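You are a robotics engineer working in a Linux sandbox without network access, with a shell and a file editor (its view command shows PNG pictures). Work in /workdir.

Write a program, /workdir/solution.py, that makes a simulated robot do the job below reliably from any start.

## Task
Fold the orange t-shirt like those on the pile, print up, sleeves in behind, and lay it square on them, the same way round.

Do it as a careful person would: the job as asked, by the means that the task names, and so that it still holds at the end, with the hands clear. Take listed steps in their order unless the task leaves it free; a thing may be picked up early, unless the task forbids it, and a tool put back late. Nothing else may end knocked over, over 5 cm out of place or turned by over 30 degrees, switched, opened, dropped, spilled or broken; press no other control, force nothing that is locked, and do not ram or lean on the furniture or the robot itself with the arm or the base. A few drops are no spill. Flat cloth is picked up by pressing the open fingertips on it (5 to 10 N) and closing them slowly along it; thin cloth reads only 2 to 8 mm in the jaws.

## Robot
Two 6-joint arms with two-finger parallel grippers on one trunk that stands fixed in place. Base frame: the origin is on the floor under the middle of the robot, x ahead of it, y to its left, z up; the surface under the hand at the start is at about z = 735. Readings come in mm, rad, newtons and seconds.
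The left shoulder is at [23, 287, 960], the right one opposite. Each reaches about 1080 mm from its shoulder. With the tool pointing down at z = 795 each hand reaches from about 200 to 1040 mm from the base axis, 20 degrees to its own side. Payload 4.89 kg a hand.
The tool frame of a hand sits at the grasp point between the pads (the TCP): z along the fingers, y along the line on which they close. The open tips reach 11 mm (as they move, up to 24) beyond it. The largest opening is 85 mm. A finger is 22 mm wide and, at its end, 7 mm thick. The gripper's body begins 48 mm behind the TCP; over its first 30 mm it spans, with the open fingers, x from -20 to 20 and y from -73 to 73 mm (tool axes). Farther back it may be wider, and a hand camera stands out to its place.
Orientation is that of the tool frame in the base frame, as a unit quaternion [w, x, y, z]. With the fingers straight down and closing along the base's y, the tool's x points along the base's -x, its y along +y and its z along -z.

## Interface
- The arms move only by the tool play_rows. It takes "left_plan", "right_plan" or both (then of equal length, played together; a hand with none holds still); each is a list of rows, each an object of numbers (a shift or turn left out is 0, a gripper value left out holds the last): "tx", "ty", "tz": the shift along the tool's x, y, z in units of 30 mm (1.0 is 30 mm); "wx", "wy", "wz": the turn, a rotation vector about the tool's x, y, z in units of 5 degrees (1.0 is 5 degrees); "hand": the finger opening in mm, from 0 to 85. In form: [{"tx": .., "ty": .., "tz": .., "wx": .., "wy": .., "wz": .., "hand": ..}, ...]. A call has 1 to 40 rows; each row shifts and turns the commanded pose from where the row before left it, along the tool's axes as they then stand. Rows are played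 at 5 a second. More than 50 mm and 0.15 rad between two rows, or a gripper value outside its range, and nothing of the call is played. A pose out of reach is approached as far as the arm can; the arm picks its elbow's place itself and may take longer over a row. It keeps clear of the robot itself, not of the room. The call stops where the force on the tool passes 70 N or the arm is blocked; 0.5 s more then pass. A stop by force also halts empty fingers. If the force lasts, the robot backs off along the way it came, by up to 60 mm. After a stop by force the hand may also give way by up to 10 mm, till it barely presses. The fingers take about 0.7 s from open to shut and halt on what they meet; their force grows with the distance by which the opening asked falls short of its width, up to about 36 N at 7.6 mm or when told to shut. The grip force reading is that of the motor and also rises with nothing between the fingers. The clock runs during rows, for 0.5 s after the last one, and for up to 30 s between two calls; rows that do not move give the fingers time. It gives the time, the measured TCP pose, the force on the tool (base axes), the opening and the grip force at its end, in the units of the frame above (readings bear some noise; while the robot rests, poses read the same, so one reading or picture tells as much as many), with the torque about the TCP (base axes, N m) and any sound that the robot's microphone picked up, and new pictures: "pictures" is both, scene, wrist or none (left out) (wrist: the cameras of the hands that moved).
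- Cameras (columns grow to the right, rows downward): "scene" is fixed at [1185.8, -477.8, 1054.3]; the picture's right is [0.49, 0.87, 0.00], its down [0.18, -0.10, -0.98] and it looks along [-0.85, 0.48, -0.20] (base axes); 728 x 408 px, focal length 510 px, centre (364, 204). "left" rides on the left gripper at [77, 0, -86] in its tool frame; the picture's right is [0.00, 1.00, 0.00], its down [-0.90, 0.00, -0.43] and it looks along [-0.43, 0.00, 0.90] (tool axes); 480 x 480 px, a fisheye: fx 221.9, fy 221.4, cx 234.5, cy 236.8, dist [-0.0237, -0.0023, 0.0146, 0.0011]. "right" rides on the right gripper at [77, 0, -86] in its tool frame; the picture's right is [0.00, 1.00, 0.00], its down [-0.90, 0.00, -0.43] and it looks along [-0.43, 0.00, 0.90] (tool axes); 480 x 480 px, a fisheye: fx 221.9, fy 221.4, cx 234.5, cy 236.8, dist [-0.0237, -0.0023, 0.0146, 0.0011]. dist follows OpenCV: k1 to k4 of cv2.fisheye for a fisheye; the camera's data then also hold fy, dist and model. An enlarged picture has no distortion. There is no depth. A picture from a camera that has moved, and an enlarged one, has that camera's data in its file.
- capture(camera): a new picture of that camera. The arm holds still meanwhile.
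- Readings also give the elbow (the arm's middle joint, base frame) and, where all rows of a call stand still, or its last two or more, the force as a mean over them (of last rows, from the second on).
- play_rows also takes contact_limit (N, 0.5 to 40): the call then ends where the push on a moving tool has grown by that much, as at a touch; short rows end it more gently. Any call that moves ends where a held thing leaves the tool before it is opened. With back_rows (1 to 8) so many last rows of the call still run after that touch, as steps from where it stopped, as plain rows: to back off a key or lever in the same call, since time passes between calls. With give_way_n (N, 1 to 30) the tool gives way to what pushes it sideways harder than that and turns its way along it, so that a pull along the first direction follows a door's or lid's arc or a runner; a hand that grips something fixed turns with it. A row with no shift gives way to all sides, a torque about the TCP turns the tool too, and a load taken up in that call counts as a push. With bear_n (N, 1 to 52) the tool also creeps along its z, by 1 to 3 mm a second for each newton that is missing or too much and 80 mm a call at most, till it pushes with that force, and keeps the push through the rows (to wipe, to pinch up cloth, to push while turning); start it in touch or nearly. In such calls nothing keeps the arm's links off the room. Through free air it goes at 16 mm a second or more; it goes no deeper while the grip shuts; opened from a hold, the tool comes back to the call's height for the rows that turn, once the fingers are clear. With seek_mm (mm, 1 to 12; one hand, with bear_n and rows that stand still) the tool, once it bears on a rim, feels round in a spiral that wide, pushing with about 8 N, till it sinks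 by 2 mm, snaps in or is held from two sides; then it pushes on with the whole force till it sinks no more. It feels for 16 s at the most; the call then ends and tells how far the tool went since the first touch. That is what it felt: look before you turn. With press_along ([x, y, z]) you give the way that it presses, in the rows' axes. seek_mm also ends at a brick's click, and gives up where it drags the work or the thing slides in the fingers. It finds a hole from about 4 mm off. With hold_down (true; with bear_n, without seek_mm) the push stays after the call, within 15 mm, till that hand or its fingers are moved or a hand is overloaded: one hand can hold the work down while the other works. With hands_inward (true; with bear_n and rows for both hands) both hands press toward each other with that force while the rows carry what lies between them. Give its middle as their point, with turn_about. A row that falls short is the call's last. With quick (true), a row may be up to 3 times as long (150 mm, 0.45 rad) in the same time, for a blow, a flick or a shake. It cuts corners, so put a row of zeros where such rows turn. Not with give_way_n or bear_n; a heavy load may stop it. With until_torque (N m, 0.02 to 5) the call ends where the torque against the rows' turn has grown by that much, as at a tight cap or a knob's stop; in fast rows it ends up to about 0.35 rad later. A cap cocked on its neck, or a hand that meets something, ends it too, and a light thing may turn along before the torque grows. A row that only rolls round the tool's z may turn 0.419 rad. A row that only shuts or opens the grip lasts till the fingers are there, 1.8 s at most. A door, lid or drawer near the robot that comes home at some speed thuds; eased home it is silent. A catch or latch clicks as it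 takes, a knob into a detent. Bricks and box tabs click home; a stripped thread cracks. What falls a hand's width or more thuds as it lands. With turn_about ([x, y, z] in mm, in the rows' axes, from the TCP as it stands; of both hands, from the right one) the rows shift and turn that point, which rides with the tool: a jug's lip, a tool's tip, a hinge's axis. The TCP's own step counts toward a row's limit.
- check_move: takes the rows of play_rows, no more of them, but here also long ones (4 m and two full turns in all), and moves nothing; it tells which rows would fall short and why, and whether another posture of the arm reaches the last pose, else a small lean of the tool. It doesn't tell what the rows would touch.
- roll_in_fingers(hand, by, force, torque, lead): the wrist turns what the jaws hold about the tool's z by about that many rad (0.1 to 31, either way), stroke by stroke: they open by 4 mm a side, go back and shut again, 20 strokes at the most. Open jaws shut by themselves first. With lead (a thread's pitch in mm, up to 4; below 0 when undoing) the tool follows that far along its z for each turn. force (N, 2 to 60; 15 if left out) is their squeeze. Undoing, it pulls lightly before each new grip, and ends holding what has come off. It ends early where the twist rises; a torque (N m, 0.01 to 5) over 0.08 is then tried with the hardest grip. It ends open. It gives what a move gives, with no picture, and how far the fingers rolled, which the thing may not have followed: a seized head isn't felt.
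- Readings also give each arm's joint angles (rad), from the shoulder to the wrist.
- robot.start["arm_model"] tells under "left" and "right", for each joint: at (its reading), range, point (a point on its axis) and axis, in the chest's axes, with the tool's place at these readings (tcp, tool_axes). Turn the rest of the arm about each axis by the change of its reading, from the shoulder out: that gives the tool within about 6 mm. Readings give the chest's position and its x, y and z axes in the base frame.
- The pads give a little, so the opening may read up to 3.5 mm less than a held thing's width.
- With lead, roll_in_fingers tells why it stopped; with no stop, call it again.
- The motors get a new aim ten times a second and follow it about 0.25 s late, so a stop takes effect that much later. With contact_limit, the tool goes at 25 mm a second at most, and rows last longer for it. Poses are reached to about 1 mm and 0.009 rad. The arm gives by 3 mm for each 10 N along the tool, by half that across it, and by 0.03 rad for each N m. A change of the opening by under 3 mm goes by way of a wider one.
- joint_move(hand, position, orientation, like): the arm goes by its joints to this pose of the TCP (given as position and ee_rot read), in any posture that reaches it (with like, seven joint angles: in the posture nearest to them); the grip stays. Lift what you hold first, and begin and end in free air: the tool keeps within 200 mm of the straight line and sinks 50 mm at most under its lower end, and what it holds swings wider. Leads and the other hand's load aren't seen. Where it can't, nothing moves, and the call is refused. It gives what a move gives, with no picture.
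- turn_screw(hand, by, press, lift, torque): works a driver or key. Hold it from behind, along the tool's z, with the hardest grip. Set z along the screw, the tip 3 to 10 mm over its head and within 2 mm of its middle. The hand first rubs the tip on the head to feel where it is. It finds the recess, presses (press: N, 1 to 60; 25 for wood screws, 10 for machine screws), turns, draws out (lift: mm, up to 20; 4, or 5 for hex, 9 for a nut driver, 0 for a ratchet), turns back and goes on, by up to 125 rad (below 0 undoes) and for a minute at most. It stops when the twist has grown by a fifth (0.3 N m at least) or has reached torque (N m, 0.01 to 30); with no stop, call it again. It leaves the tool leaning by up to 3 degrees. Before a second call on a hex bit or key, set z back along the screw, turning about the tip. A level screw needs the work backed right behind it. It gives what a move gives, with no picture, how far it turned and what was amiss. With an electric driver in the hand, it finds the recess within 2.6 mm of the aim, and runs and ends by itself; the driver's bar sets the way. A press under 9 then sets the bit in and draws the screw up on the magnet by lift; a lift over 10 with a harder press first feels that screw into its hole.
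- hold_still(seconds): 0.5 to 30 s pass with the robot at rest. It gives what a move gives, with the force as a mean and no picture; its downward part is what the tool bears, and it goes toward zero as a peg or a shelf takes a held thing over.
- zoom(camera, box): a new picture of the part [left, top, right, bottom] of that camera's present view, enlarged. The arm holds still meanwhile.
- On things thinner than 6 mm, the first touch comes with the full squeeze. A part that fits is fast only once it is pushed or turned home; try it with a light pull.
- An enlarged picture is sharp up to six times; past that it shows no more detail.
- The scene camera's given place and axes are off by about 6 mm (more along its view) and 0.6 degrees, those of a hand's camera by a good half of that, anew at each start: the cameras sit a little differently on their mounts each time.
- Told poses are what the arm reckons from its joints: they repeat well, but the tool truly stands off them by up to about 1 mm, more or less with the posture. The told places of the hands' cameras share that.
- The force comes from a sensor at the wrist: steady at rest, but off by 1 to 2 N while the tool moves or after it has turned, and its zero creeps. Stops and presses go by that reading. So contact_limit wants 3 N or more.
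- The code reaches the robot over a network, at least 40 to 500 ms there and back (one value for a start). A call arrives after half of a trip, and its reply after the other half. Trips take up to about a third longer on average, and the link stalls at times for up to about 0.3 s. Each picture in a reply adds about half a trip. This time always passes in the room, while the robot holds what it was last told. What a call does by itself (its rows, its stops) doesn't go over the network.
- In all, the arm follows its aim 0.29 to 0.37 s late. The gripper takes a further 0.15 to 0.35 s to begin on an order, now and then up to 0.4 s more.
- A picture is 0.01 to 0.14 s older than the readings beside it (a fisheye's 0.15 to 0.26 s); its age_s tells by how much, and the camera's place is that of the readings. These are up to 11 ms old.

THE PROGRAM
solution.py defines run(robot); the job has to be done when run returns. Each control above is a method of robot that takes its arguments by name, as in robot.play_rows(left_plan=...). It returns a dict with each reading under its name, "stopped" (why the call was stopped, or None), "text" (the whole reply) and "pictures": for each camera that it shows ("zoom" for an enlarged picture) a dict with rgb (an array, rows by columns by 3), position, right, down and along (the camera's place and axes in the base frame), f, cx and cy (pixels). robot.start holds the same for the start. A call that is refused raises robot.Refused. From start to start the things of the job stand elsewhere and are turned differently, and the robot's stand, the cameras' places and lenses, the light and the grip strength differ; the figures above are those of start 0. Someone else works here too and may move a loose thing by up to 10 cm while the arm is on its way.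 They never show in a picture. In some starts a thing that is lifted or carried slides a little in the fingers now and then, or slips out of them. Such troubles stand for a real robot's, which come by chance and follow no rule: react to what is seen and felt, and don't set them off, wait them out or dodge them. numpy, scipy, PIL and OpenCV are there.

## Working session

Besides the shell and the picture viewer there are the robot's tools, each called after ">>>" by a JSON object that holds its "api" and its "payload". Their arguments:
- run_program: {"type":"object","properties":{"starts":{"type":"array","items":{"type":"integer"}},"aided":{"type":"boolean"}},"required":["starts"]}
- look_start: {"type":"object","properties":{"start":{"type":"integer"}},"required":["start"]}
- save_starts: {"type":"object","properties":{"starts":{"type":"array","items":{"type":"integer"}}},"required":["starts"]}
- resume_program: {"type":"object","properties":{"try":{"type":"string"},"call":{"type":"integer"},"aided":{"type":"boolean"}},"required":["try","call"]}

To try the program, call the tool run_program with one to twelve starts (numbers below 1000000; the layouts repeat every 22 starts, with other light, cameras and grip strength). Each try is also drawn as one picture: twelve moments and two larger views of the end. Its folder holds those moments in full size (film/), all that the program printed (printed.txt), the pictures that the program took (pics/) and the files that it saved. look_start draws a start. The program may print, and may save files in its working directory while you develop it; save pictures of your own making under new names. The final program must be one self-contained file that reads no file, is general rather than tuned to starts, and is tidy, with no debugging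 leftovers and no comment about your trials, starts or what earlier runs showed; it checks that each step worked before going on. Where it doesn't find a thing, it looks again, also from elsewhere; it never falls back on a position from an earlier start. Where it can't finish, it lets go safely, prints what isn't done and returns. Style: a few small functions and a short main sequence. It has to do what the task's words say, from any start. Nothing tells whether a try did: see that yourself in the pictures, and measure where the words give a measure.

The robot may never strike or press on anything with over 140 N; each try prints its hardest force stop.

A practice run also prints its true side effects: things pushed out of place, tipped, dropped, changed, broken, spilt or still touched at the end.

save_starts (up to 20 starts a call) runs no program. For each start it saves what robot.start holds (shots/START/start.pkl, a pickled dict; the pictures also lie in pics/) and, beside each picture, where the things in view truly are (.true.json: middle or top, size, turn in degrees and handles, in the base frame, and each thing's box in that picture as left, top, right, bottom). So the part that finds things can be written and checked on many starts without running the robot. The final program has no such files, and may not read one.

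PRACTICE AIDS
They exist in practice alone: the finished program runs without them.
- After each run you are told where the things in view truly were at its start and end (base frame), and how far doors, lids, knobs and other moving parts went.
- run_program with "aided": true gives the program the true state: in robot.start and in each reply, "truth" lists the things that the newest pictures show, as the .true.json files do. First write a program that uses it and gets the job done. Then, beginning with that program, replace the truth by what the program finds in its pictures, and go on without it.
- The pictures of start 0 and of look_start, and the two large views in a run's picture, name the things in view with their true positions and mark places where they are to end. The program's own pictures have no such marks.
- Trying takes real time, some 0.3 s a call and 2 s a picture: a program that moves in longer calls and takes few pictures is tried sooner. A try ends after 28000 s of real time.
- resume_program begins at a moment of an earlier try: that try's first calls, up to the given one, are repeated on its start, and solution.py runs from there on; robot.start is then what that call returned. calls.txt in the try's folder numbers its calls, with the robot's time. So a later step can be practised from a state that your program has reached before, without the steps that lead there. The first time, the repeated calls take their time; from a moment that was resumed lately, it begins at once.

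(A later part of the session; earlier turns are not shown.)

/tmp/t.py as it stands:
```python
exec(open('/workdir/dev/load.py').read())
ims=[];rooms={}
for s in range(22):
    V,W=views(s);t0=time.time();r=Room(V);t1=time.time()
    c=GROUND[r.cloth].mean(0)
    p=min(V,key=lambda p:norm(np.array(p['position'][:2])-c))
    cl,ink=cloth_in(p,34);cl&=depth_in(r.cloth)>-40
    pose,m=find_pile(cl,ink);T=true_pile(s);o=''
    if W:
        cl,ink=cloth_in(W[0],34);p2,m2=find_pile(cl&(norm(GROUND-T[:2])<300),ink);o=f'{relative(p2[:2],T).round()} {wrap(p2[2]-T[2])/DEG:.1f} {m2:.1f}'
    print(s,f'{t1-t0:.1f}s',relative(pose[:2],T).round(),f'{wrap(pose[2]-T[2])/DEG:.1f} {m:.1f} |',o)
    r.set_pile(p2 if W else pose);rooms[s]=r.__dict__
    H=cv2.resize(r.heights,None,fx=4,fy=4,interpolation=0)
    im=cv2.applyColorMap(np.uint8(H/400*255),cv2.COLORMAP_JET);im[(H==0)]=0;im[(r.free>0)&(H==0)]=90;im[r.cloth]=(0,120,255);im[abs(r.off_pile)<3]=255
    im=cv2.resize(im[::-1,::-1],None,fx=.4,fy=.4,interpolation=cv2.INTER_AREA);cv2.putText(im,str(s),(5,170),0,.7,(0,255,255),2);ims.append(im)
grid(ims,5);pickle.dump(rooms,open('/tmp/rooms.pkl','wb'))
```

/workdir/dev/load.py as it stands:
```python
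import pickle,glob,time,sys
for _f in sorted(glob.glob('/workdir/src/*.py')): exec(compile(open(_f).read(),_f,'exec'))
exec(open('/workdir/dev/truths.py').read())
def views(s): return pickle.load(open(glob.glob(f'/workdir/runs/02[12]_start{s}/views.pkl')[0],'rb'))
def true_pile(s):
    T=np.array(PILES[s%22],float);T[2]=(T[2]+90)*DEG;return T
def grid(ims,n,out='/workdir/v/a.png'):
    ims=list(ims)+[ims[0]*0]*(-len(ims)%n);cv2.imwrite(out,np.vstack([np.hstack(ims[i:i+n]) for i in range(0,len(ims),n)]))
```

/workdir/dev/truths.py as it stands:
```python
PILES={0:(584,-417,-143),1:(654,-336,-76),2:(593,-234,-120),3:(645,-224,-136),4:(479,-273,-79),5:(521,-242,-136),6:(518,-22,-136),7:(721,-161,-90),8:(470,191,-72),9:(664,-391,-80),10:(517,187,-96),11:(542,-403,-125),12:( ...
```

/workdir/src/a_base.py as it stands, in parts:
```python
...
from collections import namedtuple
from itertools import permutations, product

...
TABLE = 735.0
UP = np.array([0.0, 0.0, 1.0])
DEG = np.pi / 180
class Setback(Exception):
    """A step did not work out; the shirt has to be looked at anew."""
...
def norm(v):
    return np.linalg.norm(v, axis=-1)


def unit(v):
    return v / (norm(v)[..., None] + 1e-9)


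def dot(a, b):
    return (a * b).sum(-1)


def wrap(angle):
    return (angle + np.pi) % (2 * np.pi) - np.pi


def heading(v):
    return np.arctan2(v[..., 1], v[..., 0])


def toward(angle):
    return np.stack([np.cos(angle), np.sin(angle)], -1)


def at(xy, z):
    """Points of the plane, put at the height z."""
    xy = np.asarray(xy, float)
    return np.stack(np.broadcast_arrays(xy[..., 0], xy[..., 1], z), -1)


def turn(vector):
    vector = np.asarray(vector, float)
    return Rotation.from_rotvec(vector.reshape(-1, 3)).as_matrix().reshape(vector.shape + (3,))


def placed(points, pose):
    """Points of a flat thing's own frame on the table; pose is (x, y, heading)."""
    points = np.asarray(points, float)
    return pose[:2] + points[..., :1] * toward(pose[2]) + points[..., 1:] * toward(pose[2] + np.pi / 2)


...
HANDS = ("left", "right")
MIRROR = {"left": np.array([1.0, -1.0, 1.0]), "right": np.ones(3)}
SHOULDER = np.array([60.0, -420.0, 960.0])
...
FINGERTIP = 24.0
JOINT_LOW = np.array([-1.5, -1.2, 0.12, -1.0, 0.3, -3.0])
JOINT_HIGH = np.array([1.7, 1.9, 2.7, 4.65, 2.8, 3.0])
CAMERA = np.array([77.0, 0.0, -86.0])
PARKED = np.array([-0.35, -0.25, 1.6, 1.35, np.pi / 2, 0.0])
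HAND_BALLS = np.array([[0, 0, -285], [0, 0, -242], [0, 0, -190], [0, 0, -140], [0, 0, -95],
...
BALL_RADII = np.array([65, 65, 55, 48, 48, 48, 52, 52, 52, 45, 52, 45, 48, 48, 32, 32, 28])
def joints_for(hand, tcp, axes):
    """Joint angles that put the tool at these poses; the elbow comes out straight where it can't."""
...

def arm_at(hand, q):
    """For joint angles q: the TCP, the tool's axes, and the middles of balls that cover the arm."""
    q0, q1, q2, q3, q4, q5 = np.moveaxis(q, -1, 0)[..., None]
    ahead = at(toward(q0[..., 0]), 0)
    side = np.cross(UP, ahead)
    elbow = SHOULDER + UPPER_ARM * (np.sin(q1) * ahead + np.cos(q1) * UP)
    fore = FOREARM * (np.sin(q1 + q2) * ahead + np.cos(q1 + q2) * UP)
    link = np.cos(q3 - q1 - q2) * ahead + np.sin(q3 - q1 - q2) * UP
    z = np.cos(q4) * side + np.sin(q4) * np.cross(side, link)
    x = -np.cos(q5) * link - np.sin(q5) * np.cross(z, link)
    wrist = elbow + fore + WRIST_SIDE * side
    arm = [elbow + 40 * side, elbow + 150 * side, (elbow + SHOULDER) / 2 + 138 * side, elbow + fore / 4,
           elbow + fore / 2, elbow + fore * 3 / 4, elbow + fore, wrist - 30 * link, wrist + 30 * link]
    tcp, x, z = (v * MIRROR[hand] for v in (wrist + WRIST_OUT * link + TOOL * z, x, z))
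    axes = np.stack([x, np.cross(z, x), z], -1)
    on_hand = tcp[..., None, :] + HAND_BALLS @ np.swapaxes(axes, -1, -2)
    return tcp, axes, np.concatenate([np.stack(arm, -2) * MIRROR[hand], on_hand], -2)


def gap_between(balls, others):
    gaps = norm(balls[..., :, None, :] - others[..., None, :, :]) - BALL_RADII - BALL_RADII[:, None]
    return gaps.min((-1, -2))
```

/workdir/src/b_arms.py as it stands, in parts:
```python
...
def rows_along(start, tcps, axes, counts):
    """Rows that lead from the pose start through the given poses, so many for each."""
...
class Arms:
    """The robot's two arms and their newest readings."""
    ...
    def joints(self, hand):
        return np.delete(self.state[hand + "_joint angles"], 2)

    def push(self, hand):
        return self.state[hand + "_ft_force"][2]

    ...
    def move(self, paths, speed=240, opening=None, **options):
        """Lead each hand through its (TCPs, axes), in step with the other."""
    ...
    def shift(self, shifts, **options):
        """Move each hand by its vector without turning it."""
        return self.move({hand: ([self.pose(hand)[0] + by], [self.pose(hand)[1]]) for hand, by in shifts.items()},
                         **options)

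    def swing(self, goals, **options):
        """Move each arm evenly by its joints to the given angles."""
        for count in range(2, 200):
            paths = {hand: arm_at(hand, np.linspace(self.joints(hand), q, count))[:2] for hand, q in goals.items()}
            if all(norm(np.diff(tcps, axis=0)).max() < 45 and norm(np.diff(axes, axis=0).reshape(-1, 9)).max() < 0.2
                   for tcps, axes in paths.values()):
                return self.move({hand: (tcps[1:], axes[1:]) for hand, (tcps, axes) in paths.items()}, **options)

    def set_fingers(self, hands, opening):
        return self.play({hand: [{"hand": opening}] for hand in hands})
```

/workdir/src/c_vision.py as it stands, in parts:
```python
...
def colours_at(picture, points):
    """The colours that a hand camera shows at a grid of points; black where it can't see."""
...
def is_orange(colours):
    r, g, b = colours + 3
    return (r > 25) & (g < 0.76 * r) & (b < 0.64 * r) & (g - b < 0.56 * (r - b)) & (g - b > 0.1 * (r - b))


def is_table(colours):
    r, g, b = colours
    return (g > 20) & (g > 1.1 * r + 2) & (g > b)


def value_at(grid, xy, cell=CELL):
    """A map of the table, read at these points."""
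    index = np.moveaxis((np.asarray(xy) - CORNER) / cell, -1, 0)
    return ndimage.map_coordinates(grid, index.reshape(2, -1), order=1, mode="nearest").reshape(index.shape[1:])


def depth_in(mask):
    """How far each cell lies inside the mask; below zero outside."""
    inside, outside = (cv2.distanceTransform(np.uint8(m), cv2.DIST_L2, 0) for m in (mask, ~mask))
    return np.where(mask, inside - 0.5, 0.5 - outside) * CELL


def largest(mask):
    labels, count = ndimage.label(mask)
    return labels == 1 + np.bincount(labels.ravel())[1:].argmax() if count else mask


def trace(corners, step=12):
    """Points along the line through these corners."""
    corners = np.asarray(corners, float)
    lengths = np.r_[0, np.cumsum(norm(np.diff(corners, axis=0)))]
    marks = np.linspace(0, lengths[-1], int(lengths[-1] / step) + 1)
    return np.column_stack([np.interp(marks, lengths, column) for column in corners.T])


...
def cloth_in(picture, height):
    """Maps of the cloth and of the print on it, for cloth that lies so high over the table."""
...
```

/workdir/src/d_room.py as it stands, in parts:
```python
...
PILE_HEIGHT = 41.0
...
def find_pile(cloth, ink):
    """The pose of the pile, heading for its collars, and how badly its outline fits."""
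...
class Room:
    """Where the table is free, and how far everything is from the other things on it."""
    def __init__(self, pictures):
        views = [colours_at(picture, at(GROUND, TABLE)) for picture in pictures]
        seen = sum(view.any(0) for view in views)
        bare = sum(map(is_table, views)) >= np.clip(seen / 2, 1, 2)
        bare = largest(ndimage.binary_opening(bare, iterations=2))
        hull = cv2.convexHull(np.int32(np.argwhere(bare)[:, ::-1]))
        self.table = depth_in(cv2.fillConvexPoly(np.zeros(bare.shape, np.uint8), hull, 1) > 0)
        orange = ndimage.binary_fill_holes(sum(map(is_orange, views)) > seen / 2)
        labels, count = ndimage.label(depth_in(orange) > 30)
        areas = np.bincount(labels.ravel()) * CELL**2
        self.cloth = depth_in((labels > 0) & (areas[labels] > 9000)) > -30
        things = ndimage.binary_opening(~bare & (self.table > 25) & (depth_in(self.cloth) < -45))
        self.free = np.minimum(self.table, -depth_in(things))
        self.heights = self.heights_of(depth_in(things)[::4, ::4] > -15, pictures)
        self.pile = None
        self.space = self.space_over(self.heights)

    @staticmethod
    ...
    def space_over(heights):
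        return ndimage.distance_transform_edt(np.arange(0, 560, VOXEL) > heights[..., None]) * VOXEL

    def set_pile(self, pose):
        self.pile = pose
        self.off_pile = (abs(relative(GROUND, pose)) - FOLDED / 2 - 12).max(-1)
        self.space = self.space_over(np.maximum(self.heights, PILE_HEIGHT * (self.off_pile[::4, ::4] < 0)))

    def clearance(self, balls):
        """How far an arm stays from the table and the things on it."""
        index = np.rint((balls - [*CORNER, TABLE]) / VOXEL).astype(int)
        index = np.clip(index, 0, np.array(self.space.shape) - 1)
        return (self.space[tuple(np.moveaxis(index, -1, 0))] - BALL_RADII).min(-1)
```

View /workdir/v/a.png

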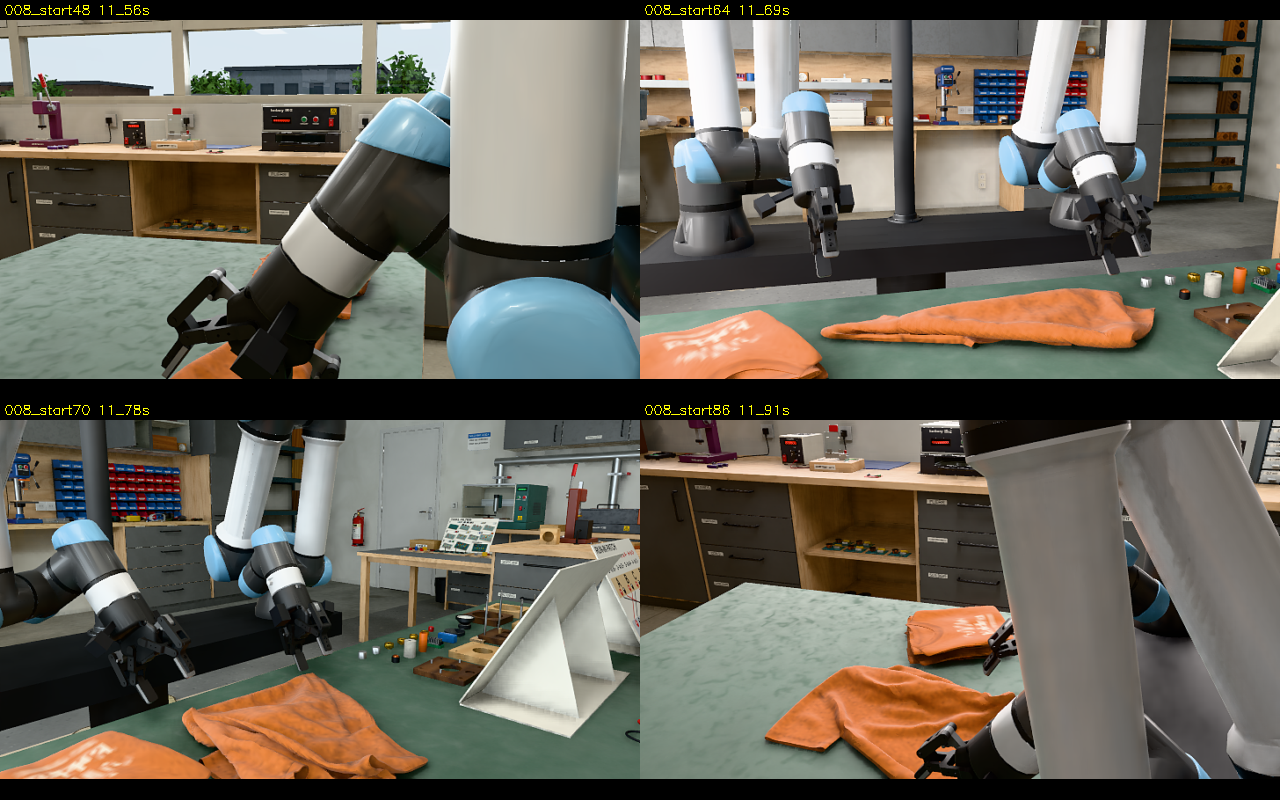

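```bash
cd /workdir && python3 - <<'E'
import re
s=open('src/a_base.py').read()
s=s.replace("PARKED = np.array([-0.35, -0.25, 1.6, 1.35, np.pi / 2, 0.0])","PARKED = np.array([-0.7, -0.25, 1.6, 1.35, np.pi / 2, 0.0])")
s=s.replace("JOINT_LOW = np.array([-1.5, -1.2, 0.12, -1.0, 0.3, -3.0])\nJOINT_HIGH = np.array([1.7, 1.9, 2.7, 4.65, 2.8, 3.0])","JOINT_LOW = np.array([-1.5, -1.2, 0.27, -0.9, 0.45, -2.9])\nJOINT_HIGH = np.array([1.7, 1.9, 2.62, 4.6, 2.7, 2.9])")
s=s.replace('''def arm_at(hand, q):''','''def in_range(q):
    return ((q > JOINT_LOW) & (q < JOINT_HIGH)).all(-1)


def homeward(hand, xy):
    return (SHOULDER * MIRROR[hand])[:2] - xy


def arm_at(hand, q):''')
s=s.replace('''def gap_between(balls''','''def raised(hand, q):
    """The same posture with the shoulder drawn up till the hand is above all that stands on the table."""
    options = np.maximum(q - np.arange(0, 1.2, 0.02)[:, None] * [0, 1, 0, 1, 0, 0], JOINT_LOW)
    tcps, _, balls = arm_at(hand, options)
    return options[np.minimum(np.minimum(tcps[:, 2], (balls[..., 2] - BALL_RADII).min(1)), TABLE + 330).argmax()]


def gap_between(balls''')
open('src/a_base.py','w').write(s)
s=open('src/b_arms.py').read()
i=s.index('    def swing(');j=s.index('    def set_fingers')
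s=s[:i]+'''    def travel(self, goals):
        """Take the empty hands up, over and down to these joint angles; an arm without a goal is parked."""
        paths = {hand: [] for hand in HANDS}
        routes = {}
        for hand in HANDS:
            here, goal = self.joints(hand), goals.get(hand, PARKED)
            routes[hand] = np.array([here, raised(hand, here), raised(hand, goal), goal])
        for leg in range(3):
            lengths = [1]
            for hand, route in routes.items():
                tcps, axes, _ = arm_at(hand, np.linspace(*route[leg:leg + 2], 11))
                lengths += [norm(np.diff(tcps, axis=0)).max() / 4.5, norm(np.diff(axes, axis=0)).max() / 0.0115]
            for hand, route in routes.items():
                paths[hand] += list(np.linspace(*route[leg:leg + 2], int(np.ceil(max(lengths))) + 1)[1:])
        if not self.move({hand: arm_at(hand, np.array(path))[:2] for hand, path in paths.items()}):
            raise Setback("an arm was stopped on its way")

'''+s[j:]
open('src/b_arms.py','w').write(s)
s=open('src/d_room.py').read()
s=s.replace("        self.space = self.space_over(np.maximum(","        self.open = np.minimum(self.free, self.off_pile)\n        self.space = self.space_over(np.maximum(")
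s=s.replace('''        self.pile = None
        self.space = self.space_over(self.heights)
''','''        self.pile = self.off_pile = self.open = self.space = None
''')
open('src/d_room.py','w').write(s)
E
cat > src/e_plan.py <<'E'
# ---------------------------------------------------------------- planning how the hands go

# A way is a hand's stops, beginning at the pinch, and the number of the stop at which it lets go.
# A stop is the place of the shut fingertips (x, y, height), the heading of the held edge's outward normal,
# the hand's lean toward that side, and the play that heading and lean are allowed.
Way = namedtuple("Way", "stops release")
Path = namedtuple("Path", "way cost tcps axes balls")

BITE = 27.0
SIDE, TILT, SLANT, SWIVEL = np.array(list(product(
    (1, -1), *(DEG * np.r_[0, steps, -np.array(steps)] for steps in
               ([15, 28, 40, 52, 68, 85], [15, 30, 50, 75], [14, 30, 60]))))).T
TILTED = turn(-(SIDE * TILT)[:, None] * [1, 0, 0]) @ turn(SIDE[:, None] * np.pi / 2 * UP) @ np.diag([1, -1, -1])
SLANTED = turn(SLANT[:, None] * [0, 1, 0]) @ TILTED
SWIVELLED = turn(SWIVEL[:, None] * UP)


def crowding(gap, least, ample):
    return np.where(gap < least, np.inf, np.clip((ample - gap) / (ample - least), 0, 1)**2)


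def postures(room, hand, stop, pinching, other_arm):
    """The ways to hold a hand at a stop: their numbers, costs, joint angles, TCPs, axes and balls."""
    yaw, lean, play = stop[3:]
    cost = 0.6 * (SLANT**2 + SWIVEL**2) / play**2 + (1.5 if pinching else 0.02) * TILT**2
    fine = np.hypot(SLANT, SWIVEL) <= play
    picks = np.flatnonzero(fine & (SLANT == 0) & (abs(TILT) < 1) if pinching else fine)
    axes = turn(yaw * UP) @ SWIVELLED[picks] @ turn([0, lean, 0]) @ SLANTED[picks]
    q = joints_for(hand, stop[:3] + TABLE * UP - FINGERTIP * axes[..., 2], axes)
    picks, q = picks[in_range(q)], q[in_range(q)]
    tcps, axes, balls = arm_at(hand, q)
    cost = cost[picks] + crowding(room.clearance(balls), 6, 30) + 0.4 * crowding(q[:, 2], 0.2, 0.7)
    best = cost.argsort()[:240]
    cost = cost[best] + crowding(gap_between(balls[best], other_arm), 12, 50)
    return picks[best], cost, q[best], tcps[best], axes[best], balls[best]


def path_for(room, hand, way, other_arm=None):
    """The easiest chain of postures for one hand along a way, beside the other arm's path; None if there is none."""
    parked = arm_at(HANDS[hand == "left"], PARKED)[2]
    layers, links = [], []
    for i, stop in enumerate(way.stops):
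        picks, cost, q, *poses = postures(room, hand, stop, i == 0, other_arm.balls[i] if other_arm else parked)
        if layers:
            last_picks, last_cost, last_q = layers[-1][:3]
            jumps = abs(q[:, None] - last_q)
            tilts = (TILT[picks, None] - TILT[last_picks]) / stop[5]
            steps = np.where((SIDE[picks, None] == SIDE[last_picks]) & (jumps.max(-1) < 1.2),
                             last_cost + 0.1 * (jumps**2).sum(-1) + 0.6 * tilts**2, np.inf)
            links.append(steps.argmin(1))
            cost = cost + steps.min(1)
        if not np.isfinite(cost).any():
            return None
        layers.append((picks, cost, q, *poses))
    chain = [cost.argmin()]
    for link in links[::-1]:
        chain.insert(0, link[chain[0]])
    return Path(way, cost.min(), *(np.array([layer[k][i] for layer, i in zip(layers, chain)]) for k in (3, 4, 5)))


def plan(room, ways):
    """Give each of one or two ways to a hand: the cost, infinite if it can't be done, and each hand's path."""
    best = np.inf, None
    for hands in permutations(HANDS, len(ways)):
        if any(norm(homeward(hand, way.stops[:, :2])).max() > 1100 for hand, way in zip(hands, ways)):
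            continue
        paths, other = {}, None
        for hand, way in zip(hands, ways):
            paths[hand] = other = path_for(room, hand, way, other)
            if not other:
                break
        else:
            best = min(best, (sum(path.cost for path in paths.values()), paths), key=first)
    return best


def first(items):
    return items[0]


def easiest(options, enough=5, patience=250):
    """The cheapest of the first few workable (cost, ...) options."""
    workable = list(islice((option for option in islice(options, patience) if option[0] < np.inf), enough))
    if not workable:
        raise Setback("the hands can't get there")
    return min(workable, key=first)


def sites(room, footprint, pairs, margin):
    """Poses at which a footprint lies on open table, with their costs, the most promising first.

    pairs are the points that the two hands are going to have to reach together.
    """
    spots = GROUND[::12, ::12][room.open[::12, ::12] > 0]
    poses, costs = [], []
    for angle in np.arange(0, 360, 10) * DEG:
        left = value_at(room.open, spots[:, None] + placed(footprint, np.r_[0, 0, angle])).min(-1)
        points = spots[:, None, None] + placed(pairs, np.r_[0, 0, angle])
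        far = [crowding(1070 - norm(homeward(hand, points)), 0, 300) for hand in HANDS]
        strain = (far[0] + far[1][..., ::-1]).min(-1).sum(-1)
        costs.append(3 * crowding(left, margin, margin + 60) + 2 * strain)
        poses.append(at(spots, angle))
    poses, costs = np.concatenate(poses), np.concatenate(costs)
    while np.isfinite(costs.min()):
        pose = poses[costs.argmin()]
        yield costs.min(), pose
        costs[(norm(poses[:, :2] - pose[:2]) < 35) & (abs(wrap(poses[:, 2] - pose[2])) < 0.2)] = np.inf


# ---------------------------------------------------------------- ways for the cloth

def gripped(hold, pose):
    """For a hold (x, y, outward heading) on the cloth's edge: the fingertips' place and the heading on the table."""
    return placed(hold[:2] - BITE * toward(hold[2]), pose), pose[2] + hold[2]


def let_go(stops):
    """End a way: the open hand slips off to the side to which it leans."""
    x, y, height, yaw, lean, play = stops[-1]
    away = [*([x, y] + 30 * np.sign(lean) * toward(yaw)), height + 25, yaw, lean, play]
    return Way(np.array([*stops, away]), len(stops) - 1)


def hang_stops(hold, source, target, spin, drop, play, floor=0.0):
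    """Lift the cloth till it hangs free, turn it by spin, and trail it down to lie behind the pose target."""
    end = np.r_[target[:2], source[2] + spin]
    back = np.r_[-toward(target[2]), 0]
    start = end + (drop + 25) * back
    count = int(max(abs(spin) / 0.6, norm(start[:2] - source[:2]) / 220)) + 1
    risen = source + np.clip(0.4 * drop / (norm(start[:2] - source[:2]) + 1), 0, 0.4) * (start - source) * [1, 1, 0]
    lean = 30 * DEG * (1 if np.cos(end[2] + hold[2] - target[2]) > -0.5 else -1)
    course = [(source, 0, 0, 0.35), ((source + risen) / 2, 0.3 * drop, 0, 0.7), (risen, 0.7 * drop, 0, 1),
              *((pose, drop + 60, 0, 1) for pose in np.linspace(risen, start, count + 1)[1:]),
              (start, floor + drop + 25, 0, 1), (end + 0.5 * drop * back, floor + 0.53 * drop, lean / 2, 0.85),
              (end + 30 * back, floor + 40, lean, 0.7), (end, floor + 16, lean, 0.6)]
    return [[*gripped(hold, pose)[0], height, gripped(hold, pose)[1], slope, share * play]
            for pose, height, slope, share in course]


def arc_stops(begin, end, rise):
    """Stops on the half turn that takes a flap over, from one stop to another."""
    begin, end = np.array(begin), np.array(end)
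    shares = np.arange(1, 7)[:, None] / 6
    stops = begin + (end - begin) * shares
    stops[:, :2] = begin[:2] + (end - begin)[:2] * (1 - np.cos(np.pi * shares)) / 2
    stops[:, 2:3] += rise * np.sin(np.pi * shares)
    stops[:, 5] = end[5]
    return list(stops)


E
sed -i 's/from itertools import permutations, product/from itertools import islice, permutations, product/' src/a_base.py
cat > src/f_act.py <<'E'
# ---------------------------------------------------------------- looking

SURVEY = np.array([[-0.9, 0.05, 1.05, 1.1, 1.571, 0], [-0.35, 0.55, 0.6, 1.0, 1.571, 0],
                   [0.2, 0.0, 1.1, 1.1, 1.571, 0], [-0.2, -0.35, 1.4, 1.15, 1.571, 0]])


def view(arms, spot, height):
    """A picture of a spot on the table, from as nearly above it as a camera gets."""
    for back, hand in product(range(0, 900, 40), sorted(HANDS, key=lambda hand: norm(homeward(hand, spot)))):
        home = unit(homeward(hand, spot))
        x, z = unit(at(height * home, -back)), unit(at(-back * home, -height))
        axes = np.column_stack([x, np.cross(z, x), z])
        q = joints_for(hand, at(spot + back * home, TABLE + height) - axes @ CAMERA, axes)
        if in_range(q):
            arms.travel({hand: q})
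            arms.set_fingers(HANDS, 85)
            return arms.picture(hand)
    raise Setback("no camera gets there")


def survey(arms):
    """Look over the whole table and find the pile."""
    pictures = []
    for q in SURVEY:
        arms.travel(dict.fromkeys(HANDS, q))
        pictures += [arms.picture(hand) for hand in HANDS]
    room = Room(pictures)
    if not room.cloth.any():
        raise Setback("no shirts in sight")
    middle = GROUND[room.cloth].mean(0)
    cloth, ink = cloth_in(min(pictures, key=lambda picture: norm(picture["position"][:2] - middle)), 34)
    look_at_pile(arms, room, find_pile(cloth & (depth_in(room.cloth) > -40), ink)[0][:2])
    return room


def look_at_pile(arms, room, spot):
    for height in (370, 480):
        cloth, ink = cloth_in(view(arms, spot, height), 34)
        pose, misfit = find_pile(cloth & (norm(GROUND - spot) < 300), ink)
        spot = pose[:2]
        if misfit < 6:
            return room.set_pile(pose)
    raise Setback("the pile is not to be made out")


def look_at_shirt(arms, room, spot, height=520, thickness=8):
    """Maps of the whole shirt and of what shows of its print."""
    for _ in range(3):
        picture = view(arms, spot, height)
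        cloth, ink = cloth_in(picture, thickness)
        over_pile = GROUND + (picture["position"][:2] - GROUND) * PILE_HEIGHT / height
        cloth &= (np.minimum(room.off_pile, value_at(room.off_pile, over_pile)) > 3) & (room.free > -40)
        cloth = largest(ndimage.binary_opening(cloth, iterations=3))
        if cloth.sum() * CELL**2 < 9000:
            spot, height = room.pile[:2], 600
            continue
        seen = colours_at(picture, at(GROUND, TABLE + thickness)).any(0)
        if seen[ndimage.binary_dilation(cloth, iterations=2)].all():
            break
        spot, height = np.array(cv2.minEnclosingCircle(np.float32(GROUND[cloth]))[0]), height + 40
    if cloth.sum() * CELL**2 < 2000:
        raise Setback("the shirt is not in sight")
    return cloth, ink & cloth


# ---------------------------------------------------------------- handling the cloth

PRESS = 7.0


def drift(picture, cloth, spot, thickness):
    """How far the cloth's edge near a spot lies from where the map has it."""
    near = GROUND[norm(GROUND - spot) < 55]
    colours = colours_at(picture, at(near[None], TABLE + thickness))[:, 0]
    orange, table = is_orange(colours), is_table(colours)
    shifts = np.mgrid[-24:25:2, -24:25:2].reshape(2, -1).T
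    expected = value_at(np.float32(cloth), near - shifts[:, None])
    misfit = (expected * table + (1 - expected) * orange).mean(1) + 0.002 * norm(shifts)
    if misfit.min() > 0.25:
        raise Setback("the shirt is no longer where it was")
    return shifts[misfit.argmin()]


def pinch(arms, paths, cloth, thick):
    """Press the open fingertips down astride the edge and close them; the inner one keeps its place on the cloth."""
    opening, follow = (44, 18) if thick else (36, 14)
    arms.travel({hand: joints_for(hand, path.tcps[0] + 55 * UP, path.axes[0]) for hand, path in paths.items()})
    arms.set_fingers(paths, 85)
    landing, outward = {}, {}
    for hand, path in paths.items():
        stop, axes = path.way.stops[0], path.axes[0]
        outward[hand] = at(unit(axes[:2, 1] * dot(axes[:2, 1], toward(stop[3]))), 0)
        off = drift(arms.picture(hand), cloth, stop[:2] + BITE * toward(stop[3]), 12 if thick else 4)
        landing[hand] = path.tcps[0] + at(off, 11 * abs(axes[2, 0])) + follow * outward[hand]
    rest = {hand: arms.push(hand) for hand in paths}
    arms.shift({hand: landing[hand] + 22 * UP - arms.pose(hand)[0] for hand in paths}, speed=60, opening=opening)
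    arms.shift(dict.fromkeys(paths, (-16 if thick else -22) * UP), contact_limit=12)
    for _ in range(12):
        pushes = {hand: arms.push(hand) - rest[hand] for hand in paths}
        if all(abs(push - PRESS) < 3 for push in pushes.values()):
            break
        arms.shift({hand: -(0.3 * PRESS + 2 * (push < 1.5)) * UP for hand, push in pushes.items()})
    rows = {}
    for hand in paths:
        here, axes = arms.pose(hand)
        rows[hand] = rows_along((here, axes), [here - follow * outward[hand]] * 2, [axes] * 2, [5, 2])
        for row, width in zip(rows[hand], np.linspace(0.8 * opening, 0, 5)):
            row["hand"] = float(width)
    arms.play(rows)
    if not all(map(arms.holds, paths)):
        raise Setback("the fingers caught no cloth")


def perform(arms, paths, cloth, thick=False):
    """Pinch the shirt, lead it along the planned paths and let go of it."""
    try:
        pinch(arms, paths, cloth, thick)
        done = 1
        for release in sorted({path.way.release for path in paths.values()}):
            part = slice(done, release + 1)
            arrived = arms.move({hand: (path.tcps[part], path.axes[part]) for hand, path in paths.items()}, speed=220)
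            if not arrived or not all(arms.holds(hand) for hand, path in paths.items() if path.way.release >= release):
                raise Setback("the shirt slipped or the hands were stopped")
            arms.set_fingers([hand for hand, path in paths.items() if path.way.release == release], 38)
            done = release + 1
        arms.move({hand: (path.tcps[done:], path.axes[done:]) for hand, path in paths.items()})
    except Setback:
        set_down(arms, paths)
        raise


def set_down(arms, hands):
    """Lower whatever is still held between the hands, and let go."""
    middle = np.mean([arms.pose(hand)[0] for hand in hands], 0)
    holding = {hand: arms.pose(hand)[0] for hand in hands if arms.holds(hand) and middle[2] > TABLE + 150}
    if holding:
        arms.shift({hand: at((middle - here)[:2] * 0.4, TABLE + 130 - here[2]) for hand, here in holding.items()})
    arms.set_fingers(hands, 50)


E
cat > src/g_unfold.py <<'E'
# ---------------------------------------------------------------- spreading the shirt out

DIAGONAL = 570.0


def ends_of(room, cloth, origin):
    """Holds at the shirt's outermost points that can be pinched, the farthest from origin first."""
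    points = GROUND[cloth]
    hull = cv2.convexHull(np.float32(points))[:, 0]
    holds = []
    for point in hull[np.argsort(-norm(hull - origin))]:
        outward = unit(point - points[norm(points - point) < 60].mean(0))
        fingers = point + np.outer([15, -35], outward)
        if (all(norm(point - hold[:2]) > 50 for hold in holds)
                and value_at(room.off_pile, fingers).min() > 15 and value_at(room.free, fingers).min() > 0):
            holds.append(np.r_[point, heading(outward)])
    return holds


def pinch_only(holds, pose, play):
    return [Way(np.array([[*spot, 0, yaw, 0, play]]), 0) for spot, yaw in (gripped(hold, pose) for hold in holds)]


def trail(arms, room, cloth, ends):
    """Hang the shirt from one of these ends and trail it out on the table. Returns where it was let go."""
    both = np.array([[0, 0, 0], [-DIAGONAL + 20, 0, np.pi]])
    cone = trace([[25, 0], [-250, 95], [-480, 120], [-590, 40], [-590, -40], [-480, -120], [-250, -95], [25, 0]], 40)

    def options(end):
        for cost, site in sites(room, cone, [both[:, :2]], 0):
            cost += plan(room, pinch_only(both, site, 0.55))[0]
            spin = wrap(2 * (site[2] - end[2])) / 2
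            effort, paths = plan(room, [let_go(hang_stops(np.zeros(3), end, site, spin, DIAGONAL - BITE, 1.6))])
            yield cost + effort, paths, site

    ends = [end for end in ends if plan(room, pinch_only([end], np.zeros(3), 0.55))[0] < np.inf]
    _, paths, site = easiest(option for end in ends for option in islice(options(end), 40))
    perform(arms, paths, cloth)
    return site


def stretch(arms, room, cloth, ends):
    """Hang the shirt between two ends and trail it out on the table. Returns where it was let go."""
    source = np.r_[(ends[0] + ends[1])[:2] / 2, heading(ends[0] - ends[1]) - np.pi / 2]
    half = norm((ends[0] - ends[1])[:2]) / 2
    holds = np.array([[0, half, np.pi / 2], [0, -half, -np.pi / 2]])
    side = np.array([[15, half + 15], [-100, 250], [-235, 190], [-375, 150]])

    def options():
        for cost, site in sites(room, trace([*side, *side[::-1] * [1, -1], side[0]], 40),
                                [[[-60, 260], [-350, -100]], [[-60, -260], [-350, 100]]], -10):
            spin = wrap(2 * (site[2] - source[2])) / 2
            for spin in (spin, spin - np.pi * np.sign(spin)):
                effort, paths = plan(room, [let_go(hang_stops(hold, source, site, spin, 370, 1.3)) for hold in holds])
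                yield cost + effort, paths, site

    _, paths, site = easiest(options())
    perform(arms, paths, cloth)
    return site


E
cat > dev/debug.py <<'E'

# ---- dev hooks
import pickle, time, traceback
_T0=time.time();_S={'n':0,'truth':None}
def L(*a):
    with open('log.txt','a') as f: print(*a,file=f)
def _r(x): return np.round(np.asarray(x,float)).astype(int).tolist()
def _wrapf(name,after=None,before=None):
    f=globals()[name]
    def g(*a,**k):
        if before: before(*a,**k)
        try: r=f(*a,**k)
        except Setback as e:
            if not getattr(e,'seen',0): L('  SETBACK in',name,':',e);e.seen=1
            raise
        if after: after(r,*a,**k)
        return r
    globals()[name]=g
_play=Arms.play
def _p(self,rows,**o):
    ok=_play(self,rows,**o);s=self.state
    if not ok and 'contact_limit' not in o: L('  ! play',s['stopped'],[l for l in s['text'].split('\n') if 'reach' in l],[(_r(s[h+'_position']),s[h+'_joint angles'],s[h+'_width']) for h in rows])
    for l in s['text'].split('\n'):
        if 'sound' in l: L('  ! ',l)
    return ok
Arms.play=_p
def _pic(self,hand):
    r=self.robot.capture(camera=hand);_S['pic']=r['pictures'][hand]
    _S['truth']=next((t for t in r.get('truth') or [] if t['name']=='orange t-shirt'),None)
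    return _S['pic']
Arms.picture=_pic
def _look(r,arms,room,*a,**k):
    _S['n']+=1;t=_S['truth'];n=f"{int(arms.state['time']):04d}"
    pickle.dump(dict(pic=_S['pic'],cloth=np.packbits(r[0]),ink=np.packbits(r[1]),truth=t,pile=room.pile),open(f'look{n}.pkl','wb'))
    L(f"look{n} real={time.time()-_T0:.0f} area={r[0].sum()*CELL**2/1e3:.0f} ink={r[1].sum()}",t and (_r(t['own_corners']+[t['neck']]),t['lies_open'],t['top_z']))
_wrapf('look_at_shirt',_look)
def _perf(arms,paths,*a,**k):
    for h,p in paths.items():
        s=p.way.stops;L(f"  go {h} t={arms.state['time']:.0f} cpu={time.process_time():.0f} cost={p.cost:.1f} from {_r(s[0,:2])} yaw {wrap(s[0,3])/DEG:.0f} to {_r(s[p.way.release,:3])} yaw {wrap(s[-1,3])/DEG:.0f} tilts {_r(np.arccos(-p.axes[:,2,2].clip(-1,1))/DEG)}")
_wrapf('drift',lambda r,*a:L('   drift',r))
_wrapf('pinch',lambda r,arms,paths,*a:L('   pinched',[(h,arms.state[h+'_width'],arms.state[h+'_grip_force'],round((arms.pose(h)[0]+24*arms.pose(h)[1][:,2])[2]-TABLE,1)) for h in paths]))
_wrapf('perform',None,_perf)
_wrapf('easiest')
_wrapf('look_at_pile',lambda r,arms,room,*a:L('pile',_r(room.pile[:2]),round(room.pile[2]/DEG,1)))
_run=run
def run(robot):
    try: _run(robot)
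    except Exception: L(traceback.format_exc())
    L(f'end real={time.time()-_T0:.0f}')
E
cat > dev/e.py <<'E'
def run(robot):
    arms = Arms(robot)
    room = survey(arms)
    spot = GROUND[largest(room.cloth & (room.off_pile > 25))].mean(0)
    origin = spot
    last = None
    for i in range(4):
        try:
            cloth, ink = look_at_shirt(arms, room, spot)
            ends = ends_of(room, cloth, origin)
            other = ends_of(room, cloth, ends[0][:2])[0]
            d = norm((ends[0] - other)[:2]); L('diam', round(d))
            if last == 'stretch': break
            if d > 490:
                site = stretch(arms, room, cloth, [ends[0], other]); spot = placed([-150, 0], site); last = 'stretch'
            else:
                site = trail(arms, room, cloth, ends); spot = placed([-270, 0], site)
            origin = site[:2]
        except Setback as e:
            L('setback', e)
    else:
        look_at_shirt(arms, room, spot)
E
python3 /tmp/t.py >/dev/null; cat > /tmp/g.py <<'E'
exec(open('/workdir/dev/load.py').read())
rooms=pickle.load(open('/tmp/rooms.pkl','rb'))
def perform(arms,paths,*a):
    arms.append(' '.join(f'{h} {p.cost:.1f} tilt0 {np.arccos(-p.axes[0,2,2].clip(-1,1))/DEG:.0f}' for h,p in paths.items()))
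def job(s):
    r=Room.__new__(Room);r.__dict__=rooms[s];o=[f'L{s}'];t0=time.time()
    cloth=largest(r.cloth&(r.off_pile>10))
    try:
        site=trail(o,r,cloth,ends_of(r,cloth,GROUND[cloth].mean(0)));o+=[f'{site[:2]} {site[2]/DEG:.0f} {time.time()-t0:.0f}s |']
        ends=[np.r_[placed([-540,0],site),site[2]+np.pi],site]
        s2=trail(o,r,cloth,ends[:1]);o+=['|']
        site=stretch(o,r,cloth,ends);o+=[f'{site[:2]} {site[2]/DEG:.0f} {time.time()-t0:.0f}s']
    except Setback as e: o+=[str(e),f'{time.time()-t0:.0f}s']
    return ' '.join(o)
from multiprocessing import Pool
with Pool(2) as p:
    for o in p.imap(job,map(int,sys.argv[1:])): print(o,flush=True)
E
OMP_NUM_THREADS=1 OPENBLAS_NUM_THREADS=1 timeout 550 python3 /tmp/g.py $(seq 0 21)
```

```text
L0 right 0.4 tilt0 0 [ 870. -520.] 280 1s | right 0.3 tilt0 0 | left 0.3 tilt0 0 right 0.4 tilt0 0 [1020. -100.] 10 3s
L1 right 0.4 tilt0 0 [ 870. -190.] 300 1s | right 0.4 tilt0 0 | left 0.6 tilt0 0 right 0.6 tilt0 0 [510.  80.] 180 4s
L2 right 0.7 tilt0 15 [ 930. -370.] 280 1s | right 0.7 tilt0 15 | left 0.2 tilt0 0 right 0.3 tilt0 0 [ 810. -250.] 340 3s
L3 right 1.0 tilt0 15 [ 930. -310.] 280 1s | right 1.2 tilt0 28 | left 0.3 tilt0 0 right 0.4 tilt0 0 [ 810. -100.] 40 4s
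L4 right 0.4 tilt0 0 [720. 140.] 100 1s | right 0.4 tilt0 0 | right 0.3 tilt0 0 left 0.2 tilt0 0 [ 690. -220.] 10 4s
L5 right 0.8 tilt0 15 [ 870. -400.] 280 1s | right 0.5 tilt0 0 | left 0.2 tilt0 0 right 0.2 tilt0 0 [990. -10.] 0 3s
L6 left 0.5 tilt0 0 [ 810. -130.] 270 1s | left 0.4 tilt0 0 | left 0.2 tilt0 0 right 0.3 tilt0 0 [720. -70.] 330 3s
L7 right 1.0 tilt0 0 [930. -70.] 300 1s | right 1.3 tilt0 28 | left 0.2 tilt0 0 right 0.5 tilt0 15 [ 960. -130.] 0 6s
L8 left 0.4 tilt0 0 [720.  80.] 270 1s | left 0.3 tilt0 0 | left 0.3 tilt0 0 right 0.2 tilt0 0 [690. 260.] 20 4s
L9 right 0.4 tilt0 0 [ 870. -250.] 300 1s | right 0.3 tilt0 0 | left 0.4 tilt0 0 right 0.5 tilt0 0 [510.  20.] 180 4s
L10 left 0.4 tilt0 0 [780.  20.] 260 1s | left 0.4 tilt0 0 | left 0.2 tilt0 0 right 0.2 tilt0 0 [750. 230.] 0 3s
L11 right 0.4 tilt0 0 [ 870. -490.] 280 1s | right 0.4 tilt0 0 | left 0.2 tilt0 0 right 0.3 tilt0 0 [ 990. -100.] 10 3s
L12 left 0.5 tilt0 0 [ 630. -220.] 250 1s | left 0.4 tilt0 0 | left 0.5 tilt0 0 right 0.5 tilt0 0 [960.  50.] 10 4s
L13 left 0.5 tilt0 0 [ 720. -250.] 260 1s | left 0.6 tilt0 0 | left 0.2 tilt0 0 right 0.3 tilt0 0 [990.  50.] 10 3s
L14 right 0.6 tilt0 0 [ 870. -340.] 280 1s | right 0.6 tilt0 15 | left 0.3 tilt0 0 right 0.2 tilt0 0 [720. -70.] 30 4s
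L15 left 0.6 tilt0 15 [ 570. -160.] 250 1s | left 0.3 tilt0 0 | left 0.2 tilt0 0 right 0.3 tilt0 0 [ 960. -160.] 0 3s
L16 left 1.0 tilt0 0 [870. 410.] 90 1s | left 0.9 tilt0 15 | right 0.3 tilt0 0 left 0.2 tilt0 0 [ 780. -220.] 340 3s
L17 right 0.4 tilt0 0 [ 840. -400.] 280 1s | right 0.4 tilt0 0 | left 0.2 tilt0 0 right 0.5 tilt0 0 [1020.   20.] 10 3s
L18 right 0.8 tilt0 15 [ 900. -310.] 280 1s | left 0.7 tilt0 0 | left 0.3 tilt0 0 right 0.2 tilt0 0 [780. -10.] 30 3s
L19 right 0.4 tilt0 0 [ 900. -490.] 280 1s | right 0.4 tilt0 0 | left 0.3 tilt0 0 right 0.2 tilt0 0 [ 810. -310.] 20 3s
L20 right 0.4 tilt0 0 [510. 290.] 120 1s | right 0.4 tilt0 0 | right 0.5 tilt0 0 left 0.7 tilt0 0 [330.  80.] 180 5s
L21 left 0.4 tilt0 0 [ 630. -220.] 250 1s | left 0.4 tilt0 0 | left 0.4 tilt0 0 right 0.5 tilt0 0 [600.  50.] 180 4s
```

```bash
cd /workdir && cat src/*.py dev/e.py dev/debug.py > solution.py
```

```text
(no output)
```

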